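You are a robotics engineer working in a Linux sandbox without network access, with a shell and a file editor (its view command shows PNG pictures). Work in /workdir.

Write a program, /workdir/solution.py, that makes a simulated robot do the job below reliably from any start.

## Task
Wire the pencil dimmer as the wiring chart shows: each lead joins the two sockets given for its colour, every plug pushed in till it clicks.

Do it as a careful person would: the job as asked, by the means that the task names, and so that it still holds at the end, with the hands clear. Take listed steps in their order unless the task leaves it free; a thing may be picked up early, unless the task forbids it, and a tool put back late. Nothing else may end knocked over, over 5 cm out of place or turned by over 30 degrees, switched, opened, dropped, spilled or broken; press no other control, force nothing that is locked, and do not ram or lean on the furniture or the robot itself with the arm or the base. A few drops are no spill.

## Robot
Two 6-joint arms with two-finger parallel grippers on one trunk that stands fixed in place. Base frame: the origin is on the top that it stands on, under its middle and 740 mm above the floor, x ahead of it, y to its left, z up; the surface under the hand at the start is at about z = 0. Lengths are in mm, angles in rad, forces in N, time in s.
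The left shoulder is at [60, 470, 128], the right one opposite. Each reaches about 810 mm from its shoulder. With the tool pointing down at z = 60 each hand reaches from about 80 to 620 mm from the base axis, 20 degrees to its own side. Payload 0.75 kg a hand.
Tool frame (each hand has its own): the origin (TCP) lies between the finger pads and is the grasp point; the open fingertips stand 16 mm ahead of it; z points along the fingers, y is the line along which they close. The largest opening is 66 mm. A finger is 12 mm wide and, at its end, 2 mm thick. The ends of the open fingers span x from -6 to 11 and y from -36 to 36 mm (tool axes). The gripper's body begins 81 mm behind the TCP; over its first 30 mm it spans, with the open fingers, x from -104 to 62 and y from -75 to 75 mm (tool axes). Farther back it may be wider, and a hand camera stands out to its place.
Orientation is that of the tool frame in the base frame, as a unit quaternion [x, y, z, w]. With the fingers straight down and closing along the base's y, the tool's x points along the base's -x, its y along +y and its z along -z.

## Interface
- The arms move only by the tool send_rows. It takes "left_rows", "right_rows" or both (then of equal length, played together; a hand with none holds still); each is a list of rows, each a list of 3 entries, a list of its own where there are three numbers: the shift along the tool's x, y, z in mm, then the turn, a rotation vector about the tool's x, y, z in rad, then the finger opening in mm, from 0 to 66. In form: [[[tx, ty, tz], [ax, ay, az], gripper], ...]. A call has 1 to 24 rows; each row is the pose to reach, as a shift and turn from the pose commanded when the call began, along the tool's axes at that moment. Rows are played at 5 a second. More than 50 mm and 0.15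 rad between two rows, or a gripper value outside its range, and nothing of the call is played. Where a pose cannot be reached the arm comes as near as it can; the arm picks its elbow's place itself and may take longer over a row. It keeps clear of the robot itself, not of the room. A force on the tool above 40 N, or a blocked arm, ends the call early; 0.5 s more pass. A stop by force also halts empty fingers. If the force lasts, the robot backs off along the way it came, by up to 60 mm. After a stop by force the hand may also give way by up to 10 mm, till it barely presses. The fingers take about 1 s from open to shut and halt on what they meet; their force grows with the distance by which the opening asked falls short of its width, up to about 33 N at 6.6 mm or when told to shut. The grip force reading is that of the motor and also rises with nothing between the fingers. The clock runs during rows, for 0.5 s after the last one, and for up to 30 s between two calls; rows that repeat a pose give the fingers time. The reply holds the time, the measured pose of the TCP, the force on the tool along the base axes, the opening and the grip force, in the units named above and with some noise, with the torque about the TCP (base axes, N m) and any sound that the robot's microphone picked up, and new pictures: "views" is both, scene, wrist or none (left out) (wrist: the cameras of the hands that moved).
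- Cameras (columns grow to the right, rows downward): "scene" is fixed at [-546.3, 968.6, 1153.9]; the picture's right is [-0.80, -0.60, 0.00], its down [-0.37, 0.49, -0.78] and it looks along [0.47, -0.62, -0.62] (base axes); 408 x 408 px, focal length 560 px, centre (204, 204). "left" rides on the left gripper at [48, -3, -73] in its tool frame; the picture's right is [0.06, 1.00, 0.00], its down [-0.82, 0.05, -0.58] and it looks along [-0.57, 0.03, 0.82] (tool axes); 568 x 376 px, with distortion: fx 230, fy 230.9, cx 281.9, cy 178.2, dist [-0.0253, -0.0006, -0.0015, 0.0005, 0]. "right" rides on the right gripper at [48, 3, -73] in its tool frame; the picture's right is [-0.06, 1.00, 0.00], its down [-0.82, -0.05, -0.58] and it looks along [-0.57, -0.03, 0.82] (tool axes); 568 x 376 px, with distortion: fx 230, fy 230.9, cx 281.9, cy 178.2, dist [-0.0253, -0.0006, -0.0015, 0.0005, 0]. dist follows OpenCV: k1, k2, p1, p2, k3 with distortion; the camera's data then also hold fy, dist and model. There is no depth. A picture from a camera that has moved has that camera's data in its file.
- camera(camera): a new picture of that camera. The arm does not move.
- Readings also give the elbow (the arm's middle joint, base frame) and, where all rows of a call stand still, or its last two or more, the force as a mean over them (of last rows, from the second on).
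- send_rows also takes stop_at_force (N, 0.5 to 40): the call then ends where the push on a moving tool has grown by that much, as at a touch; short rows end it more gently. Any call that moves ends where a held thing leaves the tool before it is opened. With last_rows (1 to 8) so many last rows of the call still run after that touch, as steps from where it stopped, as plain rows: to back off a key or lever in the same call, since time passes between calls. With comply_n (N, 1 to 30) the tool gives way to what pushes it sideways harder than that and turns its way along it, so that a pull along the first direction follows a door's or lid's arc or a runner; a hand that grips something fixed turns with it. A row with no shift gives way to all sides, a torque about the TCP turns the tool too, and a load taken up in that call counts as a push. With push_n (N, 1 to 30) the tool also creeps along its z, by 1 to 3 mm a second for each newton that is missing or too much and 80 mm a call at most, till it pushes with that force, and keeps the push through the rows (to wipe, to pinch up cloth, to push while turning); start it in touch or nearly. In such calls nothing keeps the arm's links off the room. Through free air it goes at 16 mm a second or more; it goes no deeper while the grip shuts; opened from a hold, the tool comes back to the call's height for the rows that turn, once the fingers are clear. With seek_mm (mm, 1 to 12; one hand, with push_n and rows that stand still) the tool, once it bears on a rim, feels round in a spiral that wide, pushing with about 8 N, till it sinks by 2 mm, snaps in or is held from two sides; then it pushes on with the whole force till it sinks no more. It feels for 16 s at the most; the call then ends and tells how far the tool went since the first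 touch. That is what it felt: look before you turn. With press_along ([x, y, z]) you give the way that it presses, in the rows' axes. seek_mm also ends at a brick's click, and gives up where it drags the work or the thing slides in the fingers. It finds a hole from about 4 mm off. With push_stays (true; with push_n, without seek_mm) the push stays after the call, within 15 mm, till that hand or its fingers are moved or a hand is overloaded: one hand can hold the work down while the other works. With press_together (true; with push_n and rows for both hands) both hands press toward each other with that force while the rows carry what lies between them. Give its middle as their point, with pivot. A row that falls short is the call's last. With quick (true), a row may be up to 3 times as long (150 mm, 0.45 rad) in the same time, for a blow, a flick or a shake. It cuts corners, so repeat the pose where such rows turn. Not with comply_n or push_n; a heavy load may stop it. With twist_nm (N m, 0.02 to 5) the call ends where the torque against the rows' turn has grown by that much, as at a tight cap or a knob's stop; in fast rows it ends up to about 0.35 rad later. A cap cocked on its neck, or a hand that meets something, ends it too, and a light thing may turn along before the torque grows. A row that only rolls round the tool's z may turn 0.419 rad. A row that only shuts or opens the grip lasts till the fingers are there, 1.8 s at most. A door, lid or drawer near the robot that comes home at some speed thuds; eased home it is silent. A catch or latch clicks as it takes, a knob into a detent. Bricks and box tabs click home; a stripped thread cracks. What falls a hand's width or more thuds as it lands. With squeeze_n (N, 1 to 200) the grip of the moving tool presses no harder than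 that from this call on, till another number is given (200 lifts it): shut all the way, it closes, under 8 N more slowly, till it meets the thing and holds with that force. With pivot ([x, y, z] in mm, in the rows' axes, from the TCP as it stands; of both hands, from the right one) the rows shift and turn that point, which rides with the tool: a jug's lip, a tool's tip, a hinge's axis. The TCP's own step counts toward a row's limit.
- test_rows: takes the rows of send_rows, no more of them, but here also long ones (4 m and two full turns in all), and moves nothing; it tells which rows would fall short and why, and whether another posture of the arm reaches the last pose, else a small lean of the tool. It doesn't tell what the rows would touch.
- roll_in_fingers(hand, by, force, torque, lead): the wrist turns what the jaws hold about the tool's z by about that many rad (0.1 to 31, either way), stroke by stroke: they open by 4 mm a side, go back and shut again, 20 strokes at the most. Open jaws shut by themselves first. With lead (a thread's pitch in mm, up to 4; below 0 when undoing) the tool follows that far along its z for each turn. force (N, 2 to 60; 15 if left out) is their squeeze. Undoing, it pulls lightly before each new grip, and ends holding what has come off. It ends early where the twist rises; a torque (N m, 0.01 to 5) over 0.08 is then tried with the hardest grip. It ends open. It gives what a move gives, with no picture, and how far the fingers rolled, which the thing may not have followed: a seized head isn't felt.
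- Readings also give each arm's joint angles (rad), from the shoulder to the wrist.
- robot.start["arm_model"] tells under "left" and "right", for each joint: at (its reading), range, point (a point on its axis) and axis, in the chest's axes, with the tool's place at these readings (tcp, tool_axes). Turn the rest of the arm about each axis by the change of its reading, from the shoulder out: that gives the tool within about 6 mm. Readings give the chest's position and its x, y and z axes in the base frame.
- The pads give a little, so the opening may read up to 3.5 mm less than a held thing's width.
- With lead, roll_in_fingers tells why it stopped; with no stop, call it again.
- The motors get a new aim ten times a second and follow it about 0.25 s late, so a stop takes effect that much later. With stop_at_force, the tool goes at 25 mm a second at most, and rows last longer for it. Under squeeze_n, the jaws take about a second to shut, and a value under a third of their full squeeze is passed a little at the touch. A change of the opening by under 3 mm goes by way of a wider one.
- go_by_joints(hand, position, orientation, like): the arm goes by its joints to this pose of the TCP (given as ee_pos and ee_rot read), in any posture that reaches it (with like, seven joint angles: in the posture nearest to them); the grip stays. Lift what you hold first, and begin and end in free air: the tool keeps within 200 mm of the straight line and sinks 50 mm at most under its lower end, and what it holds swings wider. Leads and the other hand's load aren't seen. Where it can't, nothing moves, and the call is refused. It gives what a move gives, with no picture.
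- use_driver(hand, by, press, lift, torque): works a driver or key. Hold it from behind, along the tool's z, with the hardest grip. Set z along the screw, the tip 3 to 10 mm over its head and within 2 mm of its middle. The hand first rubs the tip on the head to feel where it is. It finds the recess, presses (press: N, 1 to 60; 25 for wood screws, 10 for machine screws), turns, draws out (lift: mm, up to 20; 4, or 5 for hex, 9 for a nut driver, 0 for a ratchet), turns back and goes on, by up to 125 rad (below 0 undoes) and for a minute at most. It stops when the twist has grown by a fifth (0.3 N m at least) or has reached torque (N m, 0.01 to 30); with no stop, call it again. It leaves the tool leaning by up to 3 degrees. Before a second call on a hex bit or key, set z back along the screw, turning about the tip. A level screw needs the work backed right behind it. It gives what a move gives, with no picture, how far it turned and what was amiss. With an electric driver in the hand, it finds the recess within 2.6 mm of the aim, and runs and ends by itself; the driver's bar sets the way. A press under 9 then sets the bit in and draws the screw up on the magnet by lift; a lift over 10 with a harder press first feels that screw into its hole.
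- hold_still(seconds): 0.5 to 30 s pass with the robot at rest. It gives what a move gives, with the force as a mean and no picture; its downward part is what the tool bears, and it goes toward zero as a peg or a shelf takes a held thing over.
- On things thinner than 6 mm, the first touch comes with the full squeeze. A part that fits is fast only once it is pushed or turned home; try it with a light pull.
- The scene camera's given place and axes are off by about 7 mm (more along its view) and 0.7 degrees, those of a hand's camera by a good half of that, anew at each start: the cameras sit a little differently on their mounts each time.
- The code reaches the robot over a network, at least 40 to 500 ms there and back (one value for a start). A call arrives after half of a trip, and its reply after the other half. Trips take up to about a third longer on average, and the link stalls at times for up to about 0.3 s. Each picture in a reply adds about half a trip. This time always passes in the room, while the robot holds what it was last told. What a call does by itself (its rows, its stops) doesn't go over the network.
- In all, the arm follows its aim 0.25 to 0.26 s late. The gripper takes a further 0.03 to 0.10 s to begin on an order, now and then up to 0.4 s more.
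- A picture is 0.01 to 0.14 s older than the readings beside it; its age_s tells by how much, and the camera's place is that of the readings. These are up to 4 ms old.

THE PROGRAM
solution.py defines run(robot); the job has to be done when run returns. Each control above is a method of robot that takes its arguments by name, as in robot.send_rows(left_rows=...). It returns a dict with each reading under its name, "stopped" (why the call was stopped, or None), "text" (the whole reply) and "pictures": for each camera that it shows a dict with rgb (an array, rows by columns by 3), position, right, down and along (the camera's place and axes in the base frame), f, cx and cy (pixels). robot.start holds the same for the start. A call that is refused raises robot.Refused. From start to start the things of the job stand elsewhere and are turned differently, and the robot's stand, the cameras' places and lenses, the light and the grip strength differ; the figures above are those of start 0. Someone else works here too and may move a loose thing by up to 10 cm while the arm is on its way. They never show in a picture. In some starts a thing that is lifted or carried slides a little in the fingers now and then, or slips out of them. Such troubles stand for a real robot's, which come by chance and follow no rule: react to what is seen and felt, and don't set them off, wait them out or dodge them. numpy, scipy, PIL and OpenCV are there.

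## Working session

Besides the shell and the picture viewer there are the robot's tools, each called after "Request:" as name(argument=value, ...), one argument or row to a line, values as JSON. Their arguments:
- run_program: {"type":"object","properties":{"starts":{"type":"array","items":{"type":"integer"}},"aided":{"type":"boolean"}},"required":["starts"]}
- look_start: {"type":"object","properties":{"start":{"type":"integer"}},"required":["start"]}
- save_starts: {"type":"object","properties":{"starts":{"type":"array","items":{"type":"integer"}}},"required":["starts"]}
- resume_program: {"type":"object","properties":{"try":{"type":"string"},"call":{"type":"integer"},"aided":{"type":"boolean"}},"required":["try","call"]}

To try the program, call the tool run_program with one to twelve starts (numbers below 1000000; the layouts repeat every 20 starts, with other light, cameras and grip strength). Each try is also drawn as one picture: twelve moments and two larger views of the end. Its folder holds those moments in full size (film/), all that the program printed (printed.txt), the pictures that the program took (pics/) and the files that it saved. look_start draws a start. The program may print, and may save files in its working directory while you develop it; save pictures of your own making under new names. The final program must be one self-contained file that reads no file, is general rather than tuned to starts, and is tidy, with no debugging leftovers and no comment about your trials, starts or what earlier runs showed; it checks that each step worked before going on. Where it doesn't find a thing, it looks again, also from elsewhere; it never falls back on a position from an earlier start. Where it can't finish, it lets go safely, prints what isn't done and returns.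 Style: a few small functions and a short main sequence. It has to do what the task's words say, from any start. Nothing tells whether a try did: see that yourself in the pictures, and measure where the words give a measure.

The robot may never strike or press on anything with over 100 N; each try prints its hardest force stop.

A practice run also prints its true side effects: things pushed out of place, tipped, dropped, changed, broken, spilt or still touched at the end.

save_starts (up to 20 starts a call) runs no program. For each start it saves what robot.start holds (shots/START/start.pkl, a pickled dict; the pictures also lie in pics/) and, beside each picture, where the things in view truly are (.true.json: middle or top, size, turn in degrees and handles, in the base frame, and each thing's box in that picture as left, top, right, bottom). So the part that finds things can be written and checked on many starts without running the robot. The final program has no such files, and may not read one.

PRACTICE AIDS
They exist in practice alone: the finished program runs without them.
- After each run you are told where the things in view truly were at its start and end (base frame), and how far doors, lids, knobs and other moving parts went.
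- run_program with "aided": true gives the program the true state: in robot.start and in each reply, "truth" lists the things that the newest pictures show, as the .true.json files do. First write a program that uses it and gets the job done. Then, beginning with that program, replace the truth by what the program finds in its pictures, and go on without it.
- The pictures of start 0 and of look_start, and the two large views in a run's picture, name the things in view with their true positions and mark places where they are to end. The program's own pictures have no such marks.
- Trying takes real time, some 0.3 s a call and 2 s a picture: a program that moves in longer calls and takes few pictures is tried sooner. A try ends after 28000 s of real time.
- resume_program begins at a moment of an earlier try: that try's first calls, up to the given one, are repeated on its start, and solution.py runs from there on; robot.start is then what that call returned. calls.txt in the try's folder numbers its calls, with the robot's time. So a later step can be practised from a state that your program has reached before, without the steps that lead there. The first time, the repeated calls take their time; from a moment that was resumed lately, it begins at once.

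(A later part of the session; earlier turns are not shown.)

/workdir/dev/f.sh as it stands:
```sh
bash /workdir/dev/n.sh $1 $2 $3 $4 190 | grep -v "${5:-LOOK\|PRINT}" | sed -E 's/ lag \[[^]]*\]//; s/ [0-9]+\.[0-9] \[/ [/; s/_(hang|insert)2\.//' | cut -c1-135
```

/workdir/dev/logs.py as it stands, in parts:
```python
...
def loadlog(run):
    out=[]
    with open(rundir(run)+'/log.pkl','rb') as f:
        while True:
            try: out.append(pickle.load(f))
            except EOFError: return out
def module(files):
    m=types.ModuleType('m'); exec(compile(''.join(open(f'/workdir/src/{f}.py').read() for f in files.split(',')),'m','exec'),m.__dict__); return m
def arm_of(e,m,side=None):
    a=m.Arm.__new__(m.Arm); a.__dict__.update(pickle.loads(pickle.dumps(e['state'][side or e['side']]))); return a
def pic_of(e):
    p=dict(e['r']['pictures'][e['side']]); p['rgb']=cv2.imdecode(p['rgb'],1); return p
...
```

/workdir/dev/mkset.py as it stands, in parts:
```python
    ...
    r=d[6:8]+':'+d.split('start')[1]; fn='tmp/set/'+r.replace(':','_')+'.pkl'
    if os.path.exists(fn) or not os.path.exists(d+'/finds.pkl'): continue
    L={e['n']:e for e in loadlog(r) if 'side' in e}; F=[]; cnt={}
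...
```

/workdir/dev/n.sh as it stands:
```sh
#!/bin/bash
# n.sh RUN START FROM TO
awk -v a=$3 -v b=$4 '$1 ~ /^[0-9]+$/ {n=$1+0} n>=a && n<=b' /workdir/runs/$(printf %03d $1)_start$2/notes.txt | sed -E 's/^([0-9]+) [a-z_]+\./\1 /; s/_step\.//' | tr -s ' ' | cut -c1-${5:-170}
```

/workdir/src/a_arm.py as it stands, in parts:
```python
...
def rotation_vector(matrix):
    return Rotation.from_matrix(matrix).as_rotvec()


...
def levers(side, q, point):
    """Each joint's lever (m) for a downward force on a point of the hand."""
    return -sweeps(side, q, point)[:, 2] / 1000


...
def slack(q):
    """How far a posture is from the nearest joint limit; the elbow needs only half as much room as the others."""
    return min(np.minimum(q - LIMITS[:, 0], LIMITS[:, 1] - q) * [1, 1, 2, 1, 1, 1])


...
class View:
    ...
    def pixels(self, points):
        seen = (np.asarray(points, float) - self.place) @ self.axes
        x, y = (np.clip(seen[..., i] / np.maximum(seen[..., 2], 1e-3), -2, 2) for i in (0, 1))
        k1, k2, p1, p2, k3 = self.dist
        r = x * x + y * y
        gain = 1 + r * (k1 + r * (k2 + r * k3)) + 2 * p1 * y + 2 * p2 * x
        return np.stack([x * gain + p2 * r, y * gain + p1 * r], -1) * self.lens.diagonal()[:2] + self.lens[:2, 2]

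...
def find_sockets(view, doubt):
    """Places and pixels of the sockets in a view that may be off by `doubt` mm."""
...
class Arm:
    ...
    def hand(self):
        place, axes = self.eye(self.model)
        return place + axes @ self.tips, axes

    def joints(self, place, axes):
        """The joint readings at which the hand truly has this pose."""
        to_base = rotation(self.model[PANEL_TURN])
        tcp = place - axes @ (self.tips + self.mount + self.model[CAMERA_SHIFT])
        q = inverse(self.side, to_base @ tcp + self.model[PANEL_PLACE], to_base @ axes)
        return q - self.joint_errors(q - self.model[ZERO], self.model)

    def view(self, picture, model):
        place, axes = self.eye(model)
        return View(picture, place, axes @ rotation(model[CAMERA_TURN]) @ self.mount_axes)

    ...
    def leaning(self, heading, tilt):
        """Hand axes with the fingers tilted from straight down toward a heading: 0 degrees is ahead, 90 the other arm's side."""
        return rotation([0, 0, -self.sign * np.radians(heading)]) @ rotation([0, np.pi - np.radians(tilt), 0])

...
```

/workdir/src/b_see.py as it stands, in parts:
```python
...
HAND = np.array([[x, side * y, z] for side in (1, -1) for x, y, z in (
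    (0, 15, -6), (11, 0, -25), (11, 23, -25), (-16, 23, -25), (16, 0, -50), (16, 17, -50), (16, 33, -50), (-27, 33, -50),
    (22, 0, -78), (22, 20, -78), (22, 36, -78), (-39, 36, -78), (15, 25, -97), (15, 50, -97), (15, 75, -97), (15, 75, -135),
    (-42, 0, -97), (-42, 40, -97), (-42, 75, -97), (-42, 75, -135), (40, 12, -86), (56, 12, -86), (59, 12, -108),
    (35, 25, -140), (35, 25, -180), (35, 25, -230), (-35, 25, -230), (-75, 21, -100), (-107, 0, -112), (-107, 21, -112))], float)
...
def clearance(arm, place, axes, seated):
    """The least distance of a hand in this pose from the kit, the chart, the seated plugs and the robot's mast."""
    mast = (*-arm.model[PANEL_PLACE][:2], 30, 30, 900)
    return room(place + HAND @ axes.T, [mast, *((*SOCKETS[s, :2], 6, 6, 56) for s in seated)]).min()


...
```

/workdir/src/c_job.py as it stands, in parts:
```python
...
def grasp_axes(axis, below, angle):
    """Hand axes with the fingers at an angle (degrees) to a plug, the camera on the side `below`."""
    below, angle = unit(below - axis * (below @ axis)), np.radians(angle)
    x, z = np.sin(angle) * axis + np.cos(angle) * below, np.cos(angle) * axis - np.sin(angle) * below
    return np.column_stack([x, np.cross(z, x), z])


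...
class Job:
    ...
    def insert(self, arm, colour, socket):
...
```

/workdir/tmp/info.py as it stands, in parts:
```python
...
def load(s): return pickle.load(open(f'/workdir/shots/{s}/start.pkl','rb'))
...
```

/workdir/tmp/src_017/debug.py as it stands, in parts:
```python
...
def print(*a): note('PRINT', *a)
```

View /workdir/tmp/v.png

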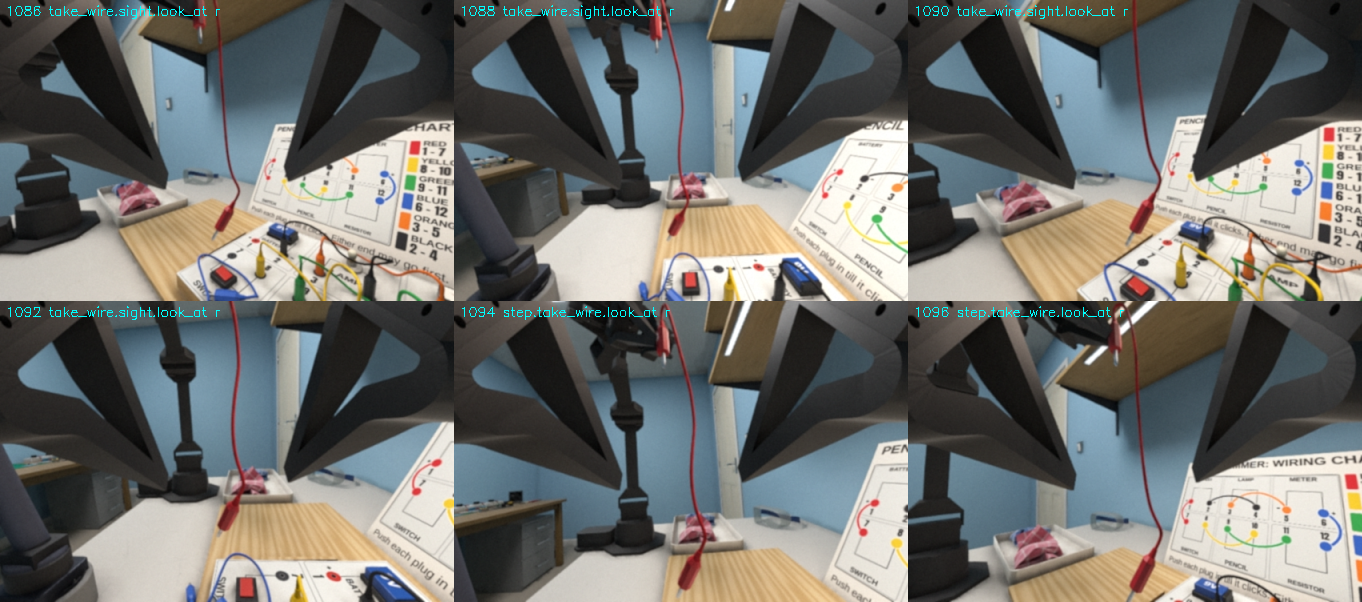

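```bash
cd /workdir && cat > tmp/pm.py <<'E'
import sys; sys.path.insert(0,'/workdir/dev')
from logs import *
from multiprocessing import Pool
m=module('a_arm,b_see,c_job')
def one(run):
    out=[]; prev=None
    for e in loadlog(run):
        if 'side' in e and e['n']>26:
            a=arm_of(e,m); v=a.view(pic_of(e),prev['state'][e['side']]['model'])
            S,px=m.find_sockets(v,28)
            if len(S):
                d=np.linalg.norm(v.pixels(S)-px,axis=1)
                out.append((round(float(d.min()),1),round(float(np.median(d)),1),len(S),e['n'],e['tag'].split('.')[-2:][0][:5]+e['tag'].split('.')[-1][:5]))
        prev=e
    return run,np.percentile([o[0] for o in out],[50,90]).round(1),sorted(out)[-4:]
for r in Pool(2).map(one,['016:%d'%s for s in (1,3,4,8,9,10,11,12,14,15,16,19)]+['018:52','018:45']): print(*r)
E
python3 tmp/pm.py 2>&1 | cut -c1-300
```

```text
016:1 [0.3 0.7] [(1.2, 1.3, 4, 155, 'sightlook_'), (1.2, 1.4, 2, 88, 'insermeasu'), (1.4, 1.4, 1, 362, 'pick_look_'), (1.8, 1.8, 1, 141, 'steppick_')]
016:3 [0.3 0.8] [(1.1, 1.1, 2, 216, 'steppick_'), (1.2, 1.2, 1, 66, 'steppick_'), (1.3, 1.8, 2, 91, 'insermeasu'), (1.7, 1.7, 1, 424, 'insermeasu')]
016:4 [0.4 0.7] [(0.9, 1.2, 5, 146, 'sightlook_'), (1.0, 1.0, 1, 132, 'steppick_'), (1.0, 1.0, 1, 203, 'pick_look_'), (1.0, 1.0, 2, 374, 'sightlook_')]
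016:8 [0.3 0.8] [(1.1, 1.2, 3, 260, 'insermeasu'), (1.4, 1.4, 2, 444, 'steppick_'), (1.9, 1.9, 1, 281, 'pick_look_'), (2.5, 2.5, 1, 329, 'insermeasu')]
016:9 [0.4 0.7] [(0.8, 0.9, 4, 219, 'sightlook_'), (1.1, 1.1, 1, 348, 'pick_look_'), (1.2, 1.2, 1, 63, 'steppick_'), (2.1, 2.1, 1, 351, 'steppick_')]
016:10 [0.4 0.8] [(1.1, 1.1, 1, 358, 'pick_look_'), (1.1, 1.5, 6, 150, 'sightlook_'), (1.2, 1.3, 2, 211, 'steppick_'), (1.3, 1.6, 2, 85, 'insermeasu')]
016:11 [2.3 4.3] [(5.3, 6.0, 4, 154, 'sightlook_'), (5.6, 5.6, 1, 380, 'insermeasu'), (6.1, 6.1, 1, 140, 'steppick_'), (7.3, 7.3, 2, 85, 'insermeasu')]
016:12 [0.4 0.9] [(1.2, 1.2, 1, 421, 'steptake'), (1.3, 1.3, 1, 223, 'steppick_'), (1.4, 1.4, 1, 107, 'insermeasu'), (1.4, 1.5, 2, 248, 'insermeasu')]
016:14 [0.3 0.7] [(0.9, 0.9, 1, 389, 'insermeasu'), (1.3, 1.5, 2, 85, 'insermeasu'), (1.5, 1.5, 1, 364, 'steppick_'), (1.5, 1.8, 2, 201, 'pick_look_')]
016:15 [0.2 0.6] [(0.9, 0.9, 2, 60, 'steppick_'), (1.1, 1.1, 1, 462, 'steppick_'), (1.1, 1.1, 2, 205, 'steppick_'), (1.4, 1.5, 2, 133, 'steppick_')]
016:16 [0.5 1. ] [(1.3, 1.3, 1, 137, 'pick_look_'), (1.3, 1.3, 1, 320, 'insermeasu'), (1.6, 1.6, 1, 210, 'pick_look_'), (2.7, 2.7, 1, 91, 'insermeasu')]
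016:19 [0.8 1.7] [(2.1, 3.7, 3, 254, 'insermeasu'), (2.3, 2.3, 1, 204, 'pick_look_'), (2.4, 2.5, 3, 149, 'sightlook_'), (2.6, 2.6, 1, 343, 'pick_look_')]
018:52 [ 1.  12.9] [(28.9, 39.6, 2, 883, 'insermeasu'), (30.2, 41.2, 2, 810, 'insermeasu'), (32.6, 44.0, 2, 735, 'insermeasu'), (37.0, 49.4, 2, 660, 'insermeasu')]
018:45 [0.4 1. ] [(1.4, 1.4, 2, 213, 'steppick_'), (1.5, 1.5, 1, 491, 'insermeasu'), (1.6, 1.6, 2, 659, 'steppick_'), (1.6, 1.7, 2, 60, 'steppick_')]
```

```bash
cd /workdir && cat > tmp/pm2.py <<'E'
import sys; sys.path.insert(0,'/workdir/dev')
from logs import *
np.set_printoptions(precision=1,suppress=True,linewidth=220)
m=module('a_arm,b_see,c_job')
for run in sys.argv[1:]:
    prev=None; o={'left':[],'right':[]}
    L=loadlog(run)
    for e in L:
        if 'side' in e:
            a=arm_of(e,m); v=a.view(pic_of(e),prev['state'][e['side']]['model']); v2=a.view(pic_of(e),a.model)
            S,px=m.find_sockets(v2,28)
            if len(S):
                d=np.linalg.norm(v.pixels(S)-px,axis=1); d2=np.linalg.norm(v2.pixels(S)-px,axis=1)
                o[e['side']].append(f"{e['n']}:{len(S)}:{np.median(d):.1f}>{np.median(d2):.1f}")
        prev=e
    for s in o:
        print(run,s,*o[s][:22])
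        for n in (0,26,-1): print('   ',L[n]['state'][s]['model']/m.SPREAD)
E
python3 tmp/pm2.py 016:11 016:19
```

```text
016:11 left 3:9:8.0>0.1 5:12:3.3>0.1 7:9:4.3>0.1 9:7:7.7>0.2 11:4:5.7>0.2 28:3:4.4>0.2 30:6:2.1>0.1 32:7:2.5>0.3 34:9:2.7>0.1 36:2:1.6>0.3 38:5:1.1>0.0 55:3:3.5>0.1 60:1:3.7>0.0 85:2:7.3>0.1 87:2:3.1>0.0 89:3:1.0>0.0 152:5:3.7>0.1 154:4:6.0>0.1 156:5:2.2>0.1 158:4:1.3>0.1 160:6:0.9>0.1 167:2:2.6>0.1
    [ 0.3  0.1  0.2  0.5  0.5 -0.3  0.   0.   0.1 -0.   0.  -0.   0.   0.   0.   0.1  0.  -0.  -0.   0.  -0.1 -0.1 -0.  -0.   3.1 -0.9 18.  -0.1  0.  -0.6]
    [ 0.1 -0.1 -0.2  1.5 -0.1 -1.8  0.   0.4  0.2  0.4  0.2  0.2 -0.6  0.5 -0.1 -0.2 -0.6  0.5  0.  -0.3  0.5 -0.5 -1.1 -0.3  3.5 -0.9 17.8 -0.5  0.3  0.2]
    [-0.1  0.1 -0.6  1.4 -0.3 -1.9  0.  -0.1  1.1  0.4  0.5  0.3 -0.2  0.2  0.1 -0.3 -0.5 -0.2 -0.1 -0.4  0.4 -1.6 -0.6 -0.3  3.5 -0.9 18.1 -0.4  0.6  0.2]
016:11 right 14:10:0.7>0.1 16:11:6.1>0.1 18:9:2.6>0.1 20:6:3.5>0.0 22:4:1.6>0.2 41:4:5.3>0.1 43:5:5.8>0.2 45:7:3.5>0.1 47:8:3.4>0.2 49:2:3.4>0.5 51:5:3.1>0.2 72:5:4.6>0.2 74:2:1.1>0.0 76:4:1.0>0.1 78:3:1.1>0.4 112:1:0.2>0.0 114:2:4.3>0.0 116:2:3.5>0.0 135:1:1.7>0.0 140:1:6.1>0.3 185:1:3.2>0.0 187:1:1.3>0.0
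    [ 0.   0.  -0.   0.1 -0.1  0.   0.   0.  -0.   0.  -0.  -0.   0.   0.  -0.   0.  -0.   0.  -0.   0.   0.  -0.  -0.  -0.   3.3 -0.9 18.  -0.  -0.  -0. ]
    [-0.1  0.   0.2  0.2 -0.3 -0.2  0.  -0.5 -0.1 -0.3  0.2  0.1  0.3  0.3  0.1 -0.4  0.1 -0.5 -0.6 -0.9  0.   0.9 -0.4  0.1  3.4 -1.  18.   0.1 -0.3  0. ]
    [ 0.  -0.2  0.1  0.2 -0.3 -0.1  0.   0.   0.6  0.4 -0.   0.  -0.1  0.3  0.2 -0.  -0.3  0.1 -0.8 -0.9 -0.2  0.7 -0.8  0.1  3.3 -1.  17.2 -0.   0.5  0. ]
016:19 left 3:8:1.0>0.0 5:12:2.6>0.1 7:9:3.5>0.1 9:7:2.2>0.1 11:4:2.3>0.0 31:3:1.1>0.1 33:6:0.8>0.0 35:7:0.9>0.1 37:9:1.0>0.0 39:2:1.3>0.0 41:5:1.3>0.0 58:2:1.0>0.0 63:1:1.7>0.0 88:1:1.7>0.0 90:2:1.9>0.1 92:3:0.3>0.1 147:4:2.2>0.0 149:3:2.5>0.1 151:4:0.8>0.1 153:3:1.0>0.1 155:5:0.4>0.0 162:1:1.5>0.0
    [ 0.1  0.1  0.1 -1.1  0.2 -0.   0.   0.1  0.1  0.   0.  -0.   0.   0.   0.  -0.1  0.  -0.  -0.   0.   0.   0.1  0.2 -0.   3.2 -1.  18.   0.1 -0.1 -0. ]
    [ 0.1 -0.2  0.  -1.   0.3  0.1  0.   0.2  0.1 -0.1  0.  -0.  -0.3  0.  -0.1 -0.1 -0.   0.2 -0.6 -0.4  1.2 -0.1  0.3  0.   3.2 -1.  18.   0.2 -0.3 -0.1]
    [ 0.  -0.2 -0.1 -1.1  0.3  0.1  0.  -0.   0.4  0.  -0.2 -0.  -0.2 -0.1 -0.1  0.1 -0.1  0.1 -0.7 -0.5  1.3 -0.5  0.6  0.   3.2 -1.  18.1  0.2 -0.2 -0.1]
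016:19 right 14:10:0.9>0.0 16:12:1.8>0.1 18:9:1.1>0.1 20:6:2.3>0.0 22:4:1.0>0.0 44:4:1.8>0.0 46:7:1.6>0.0 48:8:1.4>0.1 50:9:1.3>0.1 52:3:1.6>0.1 54:5:1.1>0.1 75:5:1.0>0.0 77:2:0.8>0.1 79:5:0.7>0.1 81:3:0.2>0.1 107:1:1.9>0.0 109:2:0.5>0.0 111:2:0.6>0.0 130:1:0.3>0.0 135:2:1.3>0.1 181:1:0.9>0.0 183:1:1.2>0.0
    [-0.  -0.  -0.   0.2 -0.1  0.1  0.  -0.  -0.   0.  -0.  -0.  -0.  -0.  -0.   0.  -0.   0.  -0.   0.  -0.  -0.   0.   0.   3.4 -1.  18.  -0.  -0.   0.2]
    [-0.   0.2 -0.1  0.3 -0.1  0.4  0.  -0.1 -0.  -0.2  0.1  0.   0.   0.1  0.  -0.1  0.1 -0.2  0.2  0.5 -0.1 -0.1 -0.1  0.   3.4 -0.9 18.   0.2  0.4  0. ]
    [-0.1  0.1 -0.2  0.3 -0.   0.5  0.   0.1  0.2  0.1 -0.   0.  -0.   0.3  0.1  0.1 -0.2 -0.1  0.2  0.5 -0.1 -0.3 -0.3  0.   3.4 -1.  17.8  0.1  0.7  0. ]
```

```bash
cd /workdir && cat > tmp/bl.py <<'E'
import sys; sys.path.insert(0,'/workdir/dev')
from logs import *
from scipy.optimize import least_squares
np.set_printoptions(precision=1,suppress=True,linewidth=220)
m=module('a_arm,b_see,c_job')
for run in sys.argv[1:]:
  L=loadlog(run)
  for side in ('left','right'):
    D=[]; q=None; way=np.zeros(6)
    for e in L:
        q2=e['state'][side]['q']
        if q is not None: way=np.clip(way+(q2-q)/.01,-1,1)
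        q=q2
        if e.get('side')==side:
            a=arm_of(e,m); pic=pic_of(e); S,px=m.find_sockets(a.view(pic,a.model),28)
            if len(S): D.append((a,pic,S,px,way.copy(),7*m.levers(side,a.q,m.HAND_MIDDLE)))
    for name,feat in dict(none=lambda d:0*d[4],way=lambda d:d[4],signload=lambda d:np.tanh(d[5]/.03),lin=lambda d:d[0].q,sin=lambda d:np.r_[np.sin(d[0].q),np.cos(d[0].q)],sin2=lambda d:np.r_[np.sin(2*d[0].q),np.cos(2*d[0].q)]).items():
        F=[feat(d) for d in D]; k=len(F[0]); x0=D[-1][0].model.copy(); x0[m.PLAY]=0
        mean=np.zeros(30); mean[24:27]=335,-100,36
        def res(x):
            r=[]
            for d,f in zip(D,F):
                mod=x[:30].copy(); mod[m.PLAY]=(x[30:]*f).reshape(-1,6).sum(0)
                r.append((d[0].view(d[1],mod).pixels(d[2])-d[3]).ravel())
            return np.r_[np.concatenate(r),.5*(x[:30]-mean)/m.SPREAD,.5*x[30:]/.02]
        s=least_squares(res,np.r_[x0,np.zeros(k)],x_scale=np.r_[m.SPREAD,[.02]*k],max_nfev=6)
        print(run,side,name,'rms %.2f'%np.sqrt(np.mean(s.fun[:-30-k]**2)),s.x[30:]*1000)
E
python3 tmp/bl.py 016:11 016:19
```

```text
016:11 left none rms 1.25 [0. 0. 0. 0. 0. 0.]
016:11 left way rms 1.02 [-1.2 -0.5 -1.6 -2.1  0.2  1.7]
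016:11 left signload rms 1.20 [ 0.  -0.6 -0.6 -3.   0.1 26.5]
016:11 left lin rms 1.08 [ -0.5   4.2 -11.5 -13.6  -1.7  -0.5]
016:11 left sin rms 0.93 [-17.6  24.9 -22.5  -4.1  -2.4  -2.8   5.8  39.8   7.1   7.1   0.5  -5.4]
016:11 left sin2 rms 0.91 [ -2.7  18.1   2.7 -11.9  -0.2  -1.9  -4.2   4.1   6.9   1.2   1.6  -0.7]
016:11 right none rms 1.13 [0. 0. 0. 0. 0. 0.]
016:11 right way rms 1.00 [-0.9 -1.8 -1.5  0.5 -1.1  3. ]
016:11 right signload rms 1.11 [-0.   2.3 -2.2  2.2  1.1 -4.1]
016:11 right lin rms 1.02 [  4.4 -12.1  -4.2  -4.3   4.9   2.2]
016:11 right sin rms 0.97 [ -9.6 -11.8  -5.7  -9.6   4.4   0.7 -11.8   0.2  11.6   6.4   0.6  -0.9]
016:11 right sin2 rms 0.94 [-4.2 -5.1  4.9 -9.1  0.  -4.  -2.9 -3.4 -0.9  0.6 -1.8 -1.2]
016:19 left none rms 0.46 [0. 0. 0. 0. 0. 0.]
016:19 left way rms 0.40 [-0.2 -0.1 -0.6 -0.8  0.1  0.2]
016:19 left signload rms 0.45 [-0.  -2.6  0.6 -0.2  0.3  7.8]
016:19 left lin rms 0.40 [ 0.2  2.3 -3.8 -1.3 -0.   0.1]
016:19 left sin rms 0.37 [-8.8 10.5 -8.  -0.2  4.3  0.   4.4 13.5  2.6 -0.3  2.3 -0.5]
016:19 left sin2 rms 0.36 [-2.6  8.3  0.4 -2.   1.  -0.2 -1.5  1.1  2.7  0.  -1.1  0.5]
016:19 right none rms 0.50 [0. 0. 0. 0. 0. 0.]
016:19 right way rms 0.44 [-0.  -1.3 -0.6  0.7 -0.7  0.7]
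016:19 right signload rms 0.48 [-0.   3.3 -5.1  1.1  0.9 11.3]
016:19 right lin rms 0.49 [ 1.   4.2 -0.5  0.3  1.4  0.8]
016:19 right sin rms 0.47 [-2.6  8.4  1.1 -3.4  8.8  0.9 -5.4  2.1  2.5  4.9  5.7 -1.3]
016:19 right sin2 rms 0.46 [-1.4  1.5  0.7 -4.9  2.3 -1.  -0.9  1.8 -1.   0.3 -1.2 -0.4]
```

```bash
cd /workdir && cat > tmp/ag.py <<'E'
import sys; sys.path.insert(0,'/workdir/dev')
from logs import *
np.set_printoptions(precision=2,suppress=True,linewidth=220)
m=module('a_arm,b_see,c_job')
for s in (1,3,4,8,9,10,11,12,14,15,16,19):
    L=loadlog('016:%d'%s); o=[]; dt=[]
    for p,e,n in zip(L,L[1:],L[2:]):
        if 'side' in e:
            sd=e['side']; pic=e['r']['pictures'][sd]
            o.append([pic.get('age_s',-1),1000*abs(e['state'][sd]['q']-p['state'][sd]['q']).max()])
        elif 'side' not in p and e['tag'].endswith('press'): dt.append(e['r']['time_s']-p['r']['time_s'])
    o=np.array(o); print(s,'age',np.percentile(o[:,0],[10,50,90]),'dq mrad',np.percentile(o[:,1],[50,90]),'call',np.round(np.mean(dt),2))
print([k for k in pic],[k for k in e['r']])
E
python3 tmp/ag.py
```

```text
1 age [0.02 0.03 0.05] dq mrad [ 5.28 14.4 ] call 0.92
3 age [0.02 0.03 0.05] dq mrad [ 5.84 12.15] call 0.86
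4 age [0.02 0.03 0.05] dq mrad [4.18 7.71] call 0.86
8 age [0.02 0.03 0.05] dq mrad [ 6.01 12.95] call 0.88
9 age [0.03 0.04 0.05] dq mrad [ 6.04 12.35] call 1.16
10 age [0.02 0.03 0.05] dq mrad [ 5.36 11.17] call 0.92
11 age [0.11 0.12 0.14] dq mrad [3.84 7.52] call 0.8
12 age [0.02 0.03 0.05] dq mrad [ 5.67 11.46] call 0.95
14 age [0.03 0.04 0.05] dq mrad [ 5.63 11.33] call 1.01
15 age [0.02 0.03 0.04] dq mrad [ 8.18 17.82] call 1.0
16 age [0.1  0.12 0.13] dq mrad [ 6.42 11.55] call 0.98
19 age [0.07 0.09 0.1 ] dq mrad [4.86 9.75] call 0.82
['position', 'right', 'down', 'along', 'f', 'cx', 'cy', 'fy', 'dist', 'model', 'age_s', 'rgb'] ['stopped', 'text', 'time_s', 'left_ee_pos', 'left_ee_rot', 'left_force', 'left_wrist_torque', 'left_grip_width', 'left_gripper_force', 'left_joint angles', 'left_elbow', 'right_ee_pos', 'right_ee_rot', 'right_force', 'right_wrist_torque', 'right_grip_width', 'right_gripper_force', 'right_joint angles', 'right_elbow', "left joints allow a turn about the tool's z of", 'chest position', 'chest axes', 'truth', 'pictures']
```

```bash
cd /workdir && bash dev/f.sh 18 40 668 681; echo; bash dev/f.sh 18 51 1012 1027; echo; bash dev/f.sh 18 40 535 572
```

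```text
 FIND [666, 668] blue 0.54 [ -3.6 -27. 69.1] [-71 -70 9] err [-21. 5.9 3.6] ang [-47.1 7.9]
669 go_near.go R [ -48.2 -147.9 131.8] F [1 3 5] w 65.7
 FIND [668, 670] blue 0.00 [-41.2 -65.9 71.6] [ 0 0 -100] err [-65.9 -4.8 34.8] ang [22.1 41.1]
SETBACK no plug hangs there
671 release.grip R [ -48.1 -148. 131.7] F [-1 2 4] w 65.7
672 go_near.go R [ -53.4 -190.3 168.6] F [ 0 2 -8] w 65.7
673 recover.park R [ -78. -202.5 169.3] F [-4 -7 -6] w 65.7
674 go_near.go L [-79. -5.3 50.4] F [ 5 -20 -3] w 0.9
675 go_near.go L [-84.7 15.7 7.4] F [-4 -8 12] w 0.9
676 release.grip L [-93.7 12.2 7.4] F [-3 5 -1] w 27.3
677 go_near.go L [-92. 62.5 11.1] F [ 1 -29 -17] w 26.4
678 go_near.go L [-50.3 89. 106.3] F [ 0 -2 -7] w 27.9
679 clear_hands.park L [-64.8 410.4 171.3] F [ 8 -7 4] w 65.7
680 clear_hands.park R [ -77.5 -201.9 170.8] F [-2 -3 -1] w 65.7
STEP blue [1, 2, 3, 4, 7, 8, 9, 10, 11] [None, None]
681 grip_seated.park L [-65.4 411.6 170.7] F [ 7 -8 3] w 65.7

1012 take_plug.nudge L [-60.4 66.1 85.7] F [-14 23 3] w 43.9
1013 take_plug.nudge L [-50.9 59.7 81.6] F [ 3 -2 0] w 45.5 stopped in row 1 (left hand): the force on the tool passed its limit at 40 
SETBACK stopped in row 1 (left hand): the force on the tool passed its limit at 40 N (the readings are from after the stop) (hand on th
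1014 release.grip L [-51.7 59.6 81.3] F [ 3 -3 0] w 43.9
1015 go_near.go L [-48. 107.3 104.4] F [ 9 -14 -3] w 43.9
1016 go_near.go L [-47.7 108.9 124.6] F [-2 2 -8] w 43.9
1017 recover.park L [-69. 443.5 167.5] F [ 9 -6 3] w 66.0
1018 clear_hands.park L [-69.3 444.7 167.2] F [ 9 -6 3] w 66.0
1019 go_near.go R [-65. 52.3 89.8] F [ 8 13 0] w 0.5
1020 go_near.go R [-81.9 44.9 59.9] F [ 3 14 1] w 0.7
1021 go_near.go R [-85.5 18. 11.8] F [-9 0 23] w 0.5
1022 release.grip R [-93.9 23.6 10.7] F [-10 5 18] w 24.2
1023 go_near.go R [-86.2 -41.4 30.1] F [ 4 11 -6] w 27.6
1024 go_near.go R [-53.6 -76.1 120. ] F [ 2 3 -9] w 27.6
1025 clear_hands.park R [ -58.4 -184.2 166.9] F [-8 -5 -8] w 66.0
STEP red [1, 2, 3, 4, 5, 6, 7, 8, 9, 10, 11] [None, None]
1026 grip_seated.park R [ -58.5 -184.5 167.1] F [-7 -5 -7] w 66.0
1027 grip_seated.go L [-53.6 176.5 134.9] F [-4 12 -1] w 28.1

535 release.grip R [ -26.2 -149.5 12.2] F [ 1 6 -6] w 27.9
536 go_near.go R [ -69.6 -159.3 49.2] F [ 6 10 -3] w 27.9
537 go_near.go R [ -71.5 -160.4 134.8] F [ 0 0 -8] w 27.9
STEP blue [1, 2, 3, 4, 7, 8, 9, 10, 11] ['by its wire', None]
538 present.park R [ -77.5 -203.1 169.2] F [-6 -6 -8] w 66.0
539 go_near.go L [-99.2 -96. 161.1] F [-6 17 0] w 0.9
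540 go_near.go R [-151.4 -159.9 152.8] F [3 7 6] w 66.0
542 go_near.go R [ -98.8 -179.1 155.9] F [1 2 6] w 66.0
 FIND [541, 543] blue 1.30 [-116.4 -88.6 92.1] [-68 -46 -58] err [ 0.5 -1.4 0.9] ang [-23.3 -40.6]
544 go_near.go R [-169.8 -141.3 144. ] F [1 8 6] w 66.0
 FIND [543, 545] blue 1.19 [-116.2 -89.9 93.1] [-68 -49 -54] err [-1.6 -0.1 -0.1] ang [-47.7 -6.1]
546 take_plug.go R [-127.3 -102.9 122.7] F [-11 -13 -5] w 43.7
 FIND [543, 545, 547] blue 0.80 [-116.3 -90. 93.1] [-69 -48 -54] err [-6.5 -3.9 0.9] ang [-47.1 -9.6]
548 take_plug.nudge R [-119.1 -91.9 108.9] F [-4 -5 12] w 43.7
549 take_plug.nudge R [-113. -88.8 102. ] F [-10 -16 11] w 44.0
550 take_plug.nudge R [-111.1 -88.2 100.1] F [-10 -23 12] w 44.0
551 shut_on.grip R [-107.6 -91.5 95.8] F [ -6 -21 12] w 23.2
SETBACK the fingers have missed the plug
552 release.grip R [-109.7 -89.2 95.8] F [ -9 -23 7] w 28.5
553 go_near.go R [-110.4 -94.6 137. ] F [-12 -8 -23] w 29.8
554 recover.park R [ -76.8 -198.9 169. ] F [6 8 6] w 65.7
STEP blue [1, 2, 3, 4, 7, 8, 9, 10, 11] ['by its wire', None]
555 present.park R [ -76.6 -199.8 168.7] F [7 8 7] w 65.7
556 go_near.go L [-101.2 -99. 161.1] F [-10 18 -2] w 0.9
557 go_near.go R [-152.7 -163.1 152.8] F [3 6 7] w 65.7
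559 go_near.go R [-101.3 -180.8 154.6] F [1 1 5] w 65.7
 FIND [558, 560] blue 1.20 [-111.2 -93.2 91.1] [-56 -58 -59] err [ 0.8 -0.1 0.9] ang [-31.6 -33.5]
561 go_near.go R [-163.3 -146.7 142.9] F [2 7 6] w 65.7
 FIND [560, 562] blue 1.18 [-111.3 -94.5 91.1] [-55 -60 -58] err [-1.3 -0.5 0.9] ang [-46.6 2.9]
563 take_plug.go R [-120.2 -108. 126.5] F [-12 -16 0] w 43.7
 FIND [560, 562, 564] blue 0.59 [-111.2 -94.7 91.3] [-56 -59 -59] err [-14.8 -9.6 -4.3] ang [-46.4 1. ]
565 take_plug.nudge R [-110.7 -97.7 115.1] F [ -8 -19 21] w 43.7
566 take_plug.nudge R [-106.2 -94.4 109. ] F [-12 -32 20] w 43.7
567 take_plug.nudge R [-104.9 -93.1 108.7] F [3 5 5] w 43.7 stopped in row 1 (right hand): the force on the tool passed its limit at 40
SETBACK stopped in row 1 (right hand): the force on the tool passed its limit at 40 N (the readings are from after the stop) (hand on t
568 release.grip R [-104.9 -93.2 108.7] F [4 6 5] w 43.7
569 go_near.go R [-108.4 -101.3 147.2] F [ -8 -8 -23] w 43.7
570 recover.park R [ -75.4 -199.9 168.7] F [7 8 6] w 65.7
STEP blue [1, 2, 3, 4, 7, 8, 9, 10, 11] ['by its wire', None]
571 present.park R [ -75.1 -200.3 168.8] F [7 8 6] w 65.7
572 go_near.go L [-70.9 -79.5 147. ] F [-15 22 -4] w 0.9
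```

```bash
cd /workdir && cp -r src tmp/src_018b && cat > tmp/hh.py <<'E'
import sys; sys.path.insert(0,'/workdir/dev')
from logs import *
from scipy.spatial import cKDTree
np.set_printoptions(precision=2,suppress=True,linewidth=220)
m=module('a_arm,b_see,c_job')
def dense(w):
    P=[]
    for z in np.arange(0,-97,-8):
        t=min(-z/78,1)
        for x in np.linspace(5+17*t,-5-34*t,5):
            for y in (w/2,w/2+2+20*t): P+=[(x,y,z),(x,-y,z)]
    def box(a,b): return np.stack(np.meshgrid(*[np.linspace(p,q,int(abs(q-p)/12)+2) for p,q in zip(a,b)]),-1).reshape(-1,3).tolist()
    return np.array(P+box((-42,-75,-97),(15,75,-135))+box((30,-21,-84),(60,21,-110))+box((-35,-25,-97),(35,25,-240))+box((-107,-21,-100),(-40,21,-125)))
D44,D0=dense(44),dense(1)
for d in sorted(glob.glob('/workdir/runs/01[678]_*')):
    run=d.split('/')[-1].replace('_start',':'); L={e['n']:e for e in loadlog(run)}
    F=[]
    with open(d+'/finds.pkl','rb') as f:
        while True:
            try: F.append(pickle.load(f))
            except EOFError: break
    o=[]
    for p,f in zip(F,F[1:]):
        if not f['tag'].endswith('take_plug'): continue
        e=L[p['views'][-1]]; a=arm_of(e,m); h=arm_of(e,m,'left' if e['side']=='right' else 'right')
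        if not (isinstance(h.held,str) and h.held==m.BY_WIRE): continue
        mid,ax,_=p['out']; hp,hR=h.hand(); R=[]
        for heading in range(-40,141,10):
            A=m.grasp_axes(ax,-a.leaning(heading,90)[:,2],52); pl=mid-6*ax+5*A[:,2]
            ease=min(m.slack(a.joints(mid-w*A[:,2],A)) for w in (0,40)); turn=np.linalg.norm(m.rotation_vector(A.T@a.leaning(50,52)))
            g=cKDTree(pl+m.HAND@A.T).query(hp+m.HAND@hR.T)[0].min(); gd=cKDTree(pl+D44@A.T).query(hp+D0@hR.T)[0].min()
            c=min(m.clearance(a,mid,A,()),60*ease,15)
            R.append((c-10*turn,min(c,g-20)-10*turn,heading,round(g),round(gd),round(c)))
        b0=max(R); b1=max(R,key=lambda r:r[1])
        o.append(f"lean{np.degrees(np.arccos(-ax[2])):.0f} {b0[2:]}"+(f">{b1[2:]}" if b1!=b0 else ''))
    print(run,' | '.join(o).replace(', ',','))
E
python3 tmp/hh.py
```

```text
016:1 
016:10 
016:11 
016:12 
016:14 
016:15 
016:16 
016:19 
016:3 
016:4 
016:8 
016:9 
017:20 
017:22 
017:25 
017:26 
017:27 
017:33 
017:37 
017:38 
018:40 lean57 (40,7,1,15)>(60,11,1,15) | lean55 (50,6,1,15)>(20,15,1,15) | lean53 (50,10,2,15)>(20,13,1,15)
018:45 lean5 (50,23,20,15)>(60,27,19,8) | lean7 (50,27,25,15)>(60,31,24,9) | lean40 (50,5,3,15)>(30,11,3,1) | lean38 (60,4,2,15)>(70,10,1,15)
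018:46 lean38 (10,38,31,15) | lean2 (50,19,21,15)>(60,24,21,15) | lean6 (50,22,22,15)>(60,26,23,15)
018:51 lean6 (20,12,21,15)>(70,27,23,8) | lean4 (30,16,24,15)>(60,28,22,10) | lean59 (30,15,2,15)>(130,36,26,15) | lean63 (30,12,6,15)>(120,38,27,15) | lean57 (50,10,8,15)>(110,35,26,15) | lean50 (40,11,2,15)>(130,31,22,15) | lean56 (40,12,3,15)>(120,31,23,15) | lean57 (40,10,5,15)>(120,34,27,10)
018:52 lean4 (50,23,22,15)>(70,28,20,15) | lean30 (40,108,104,15) | lean32 (40,108,104,15) | lean33 (30,105,102,15) | lean34 (30,104,101,15) | lean36 (20,107,105,15)
018:55 lean40 (50,14,6,15)>(20,16,7,15) | lean30 (50,17,8,15)>(0,27,23,15) | lean6 (50,23,22,15)>(60,27,21,15) | lean8 (50,23,19,15)>(60,26,18,15)
```

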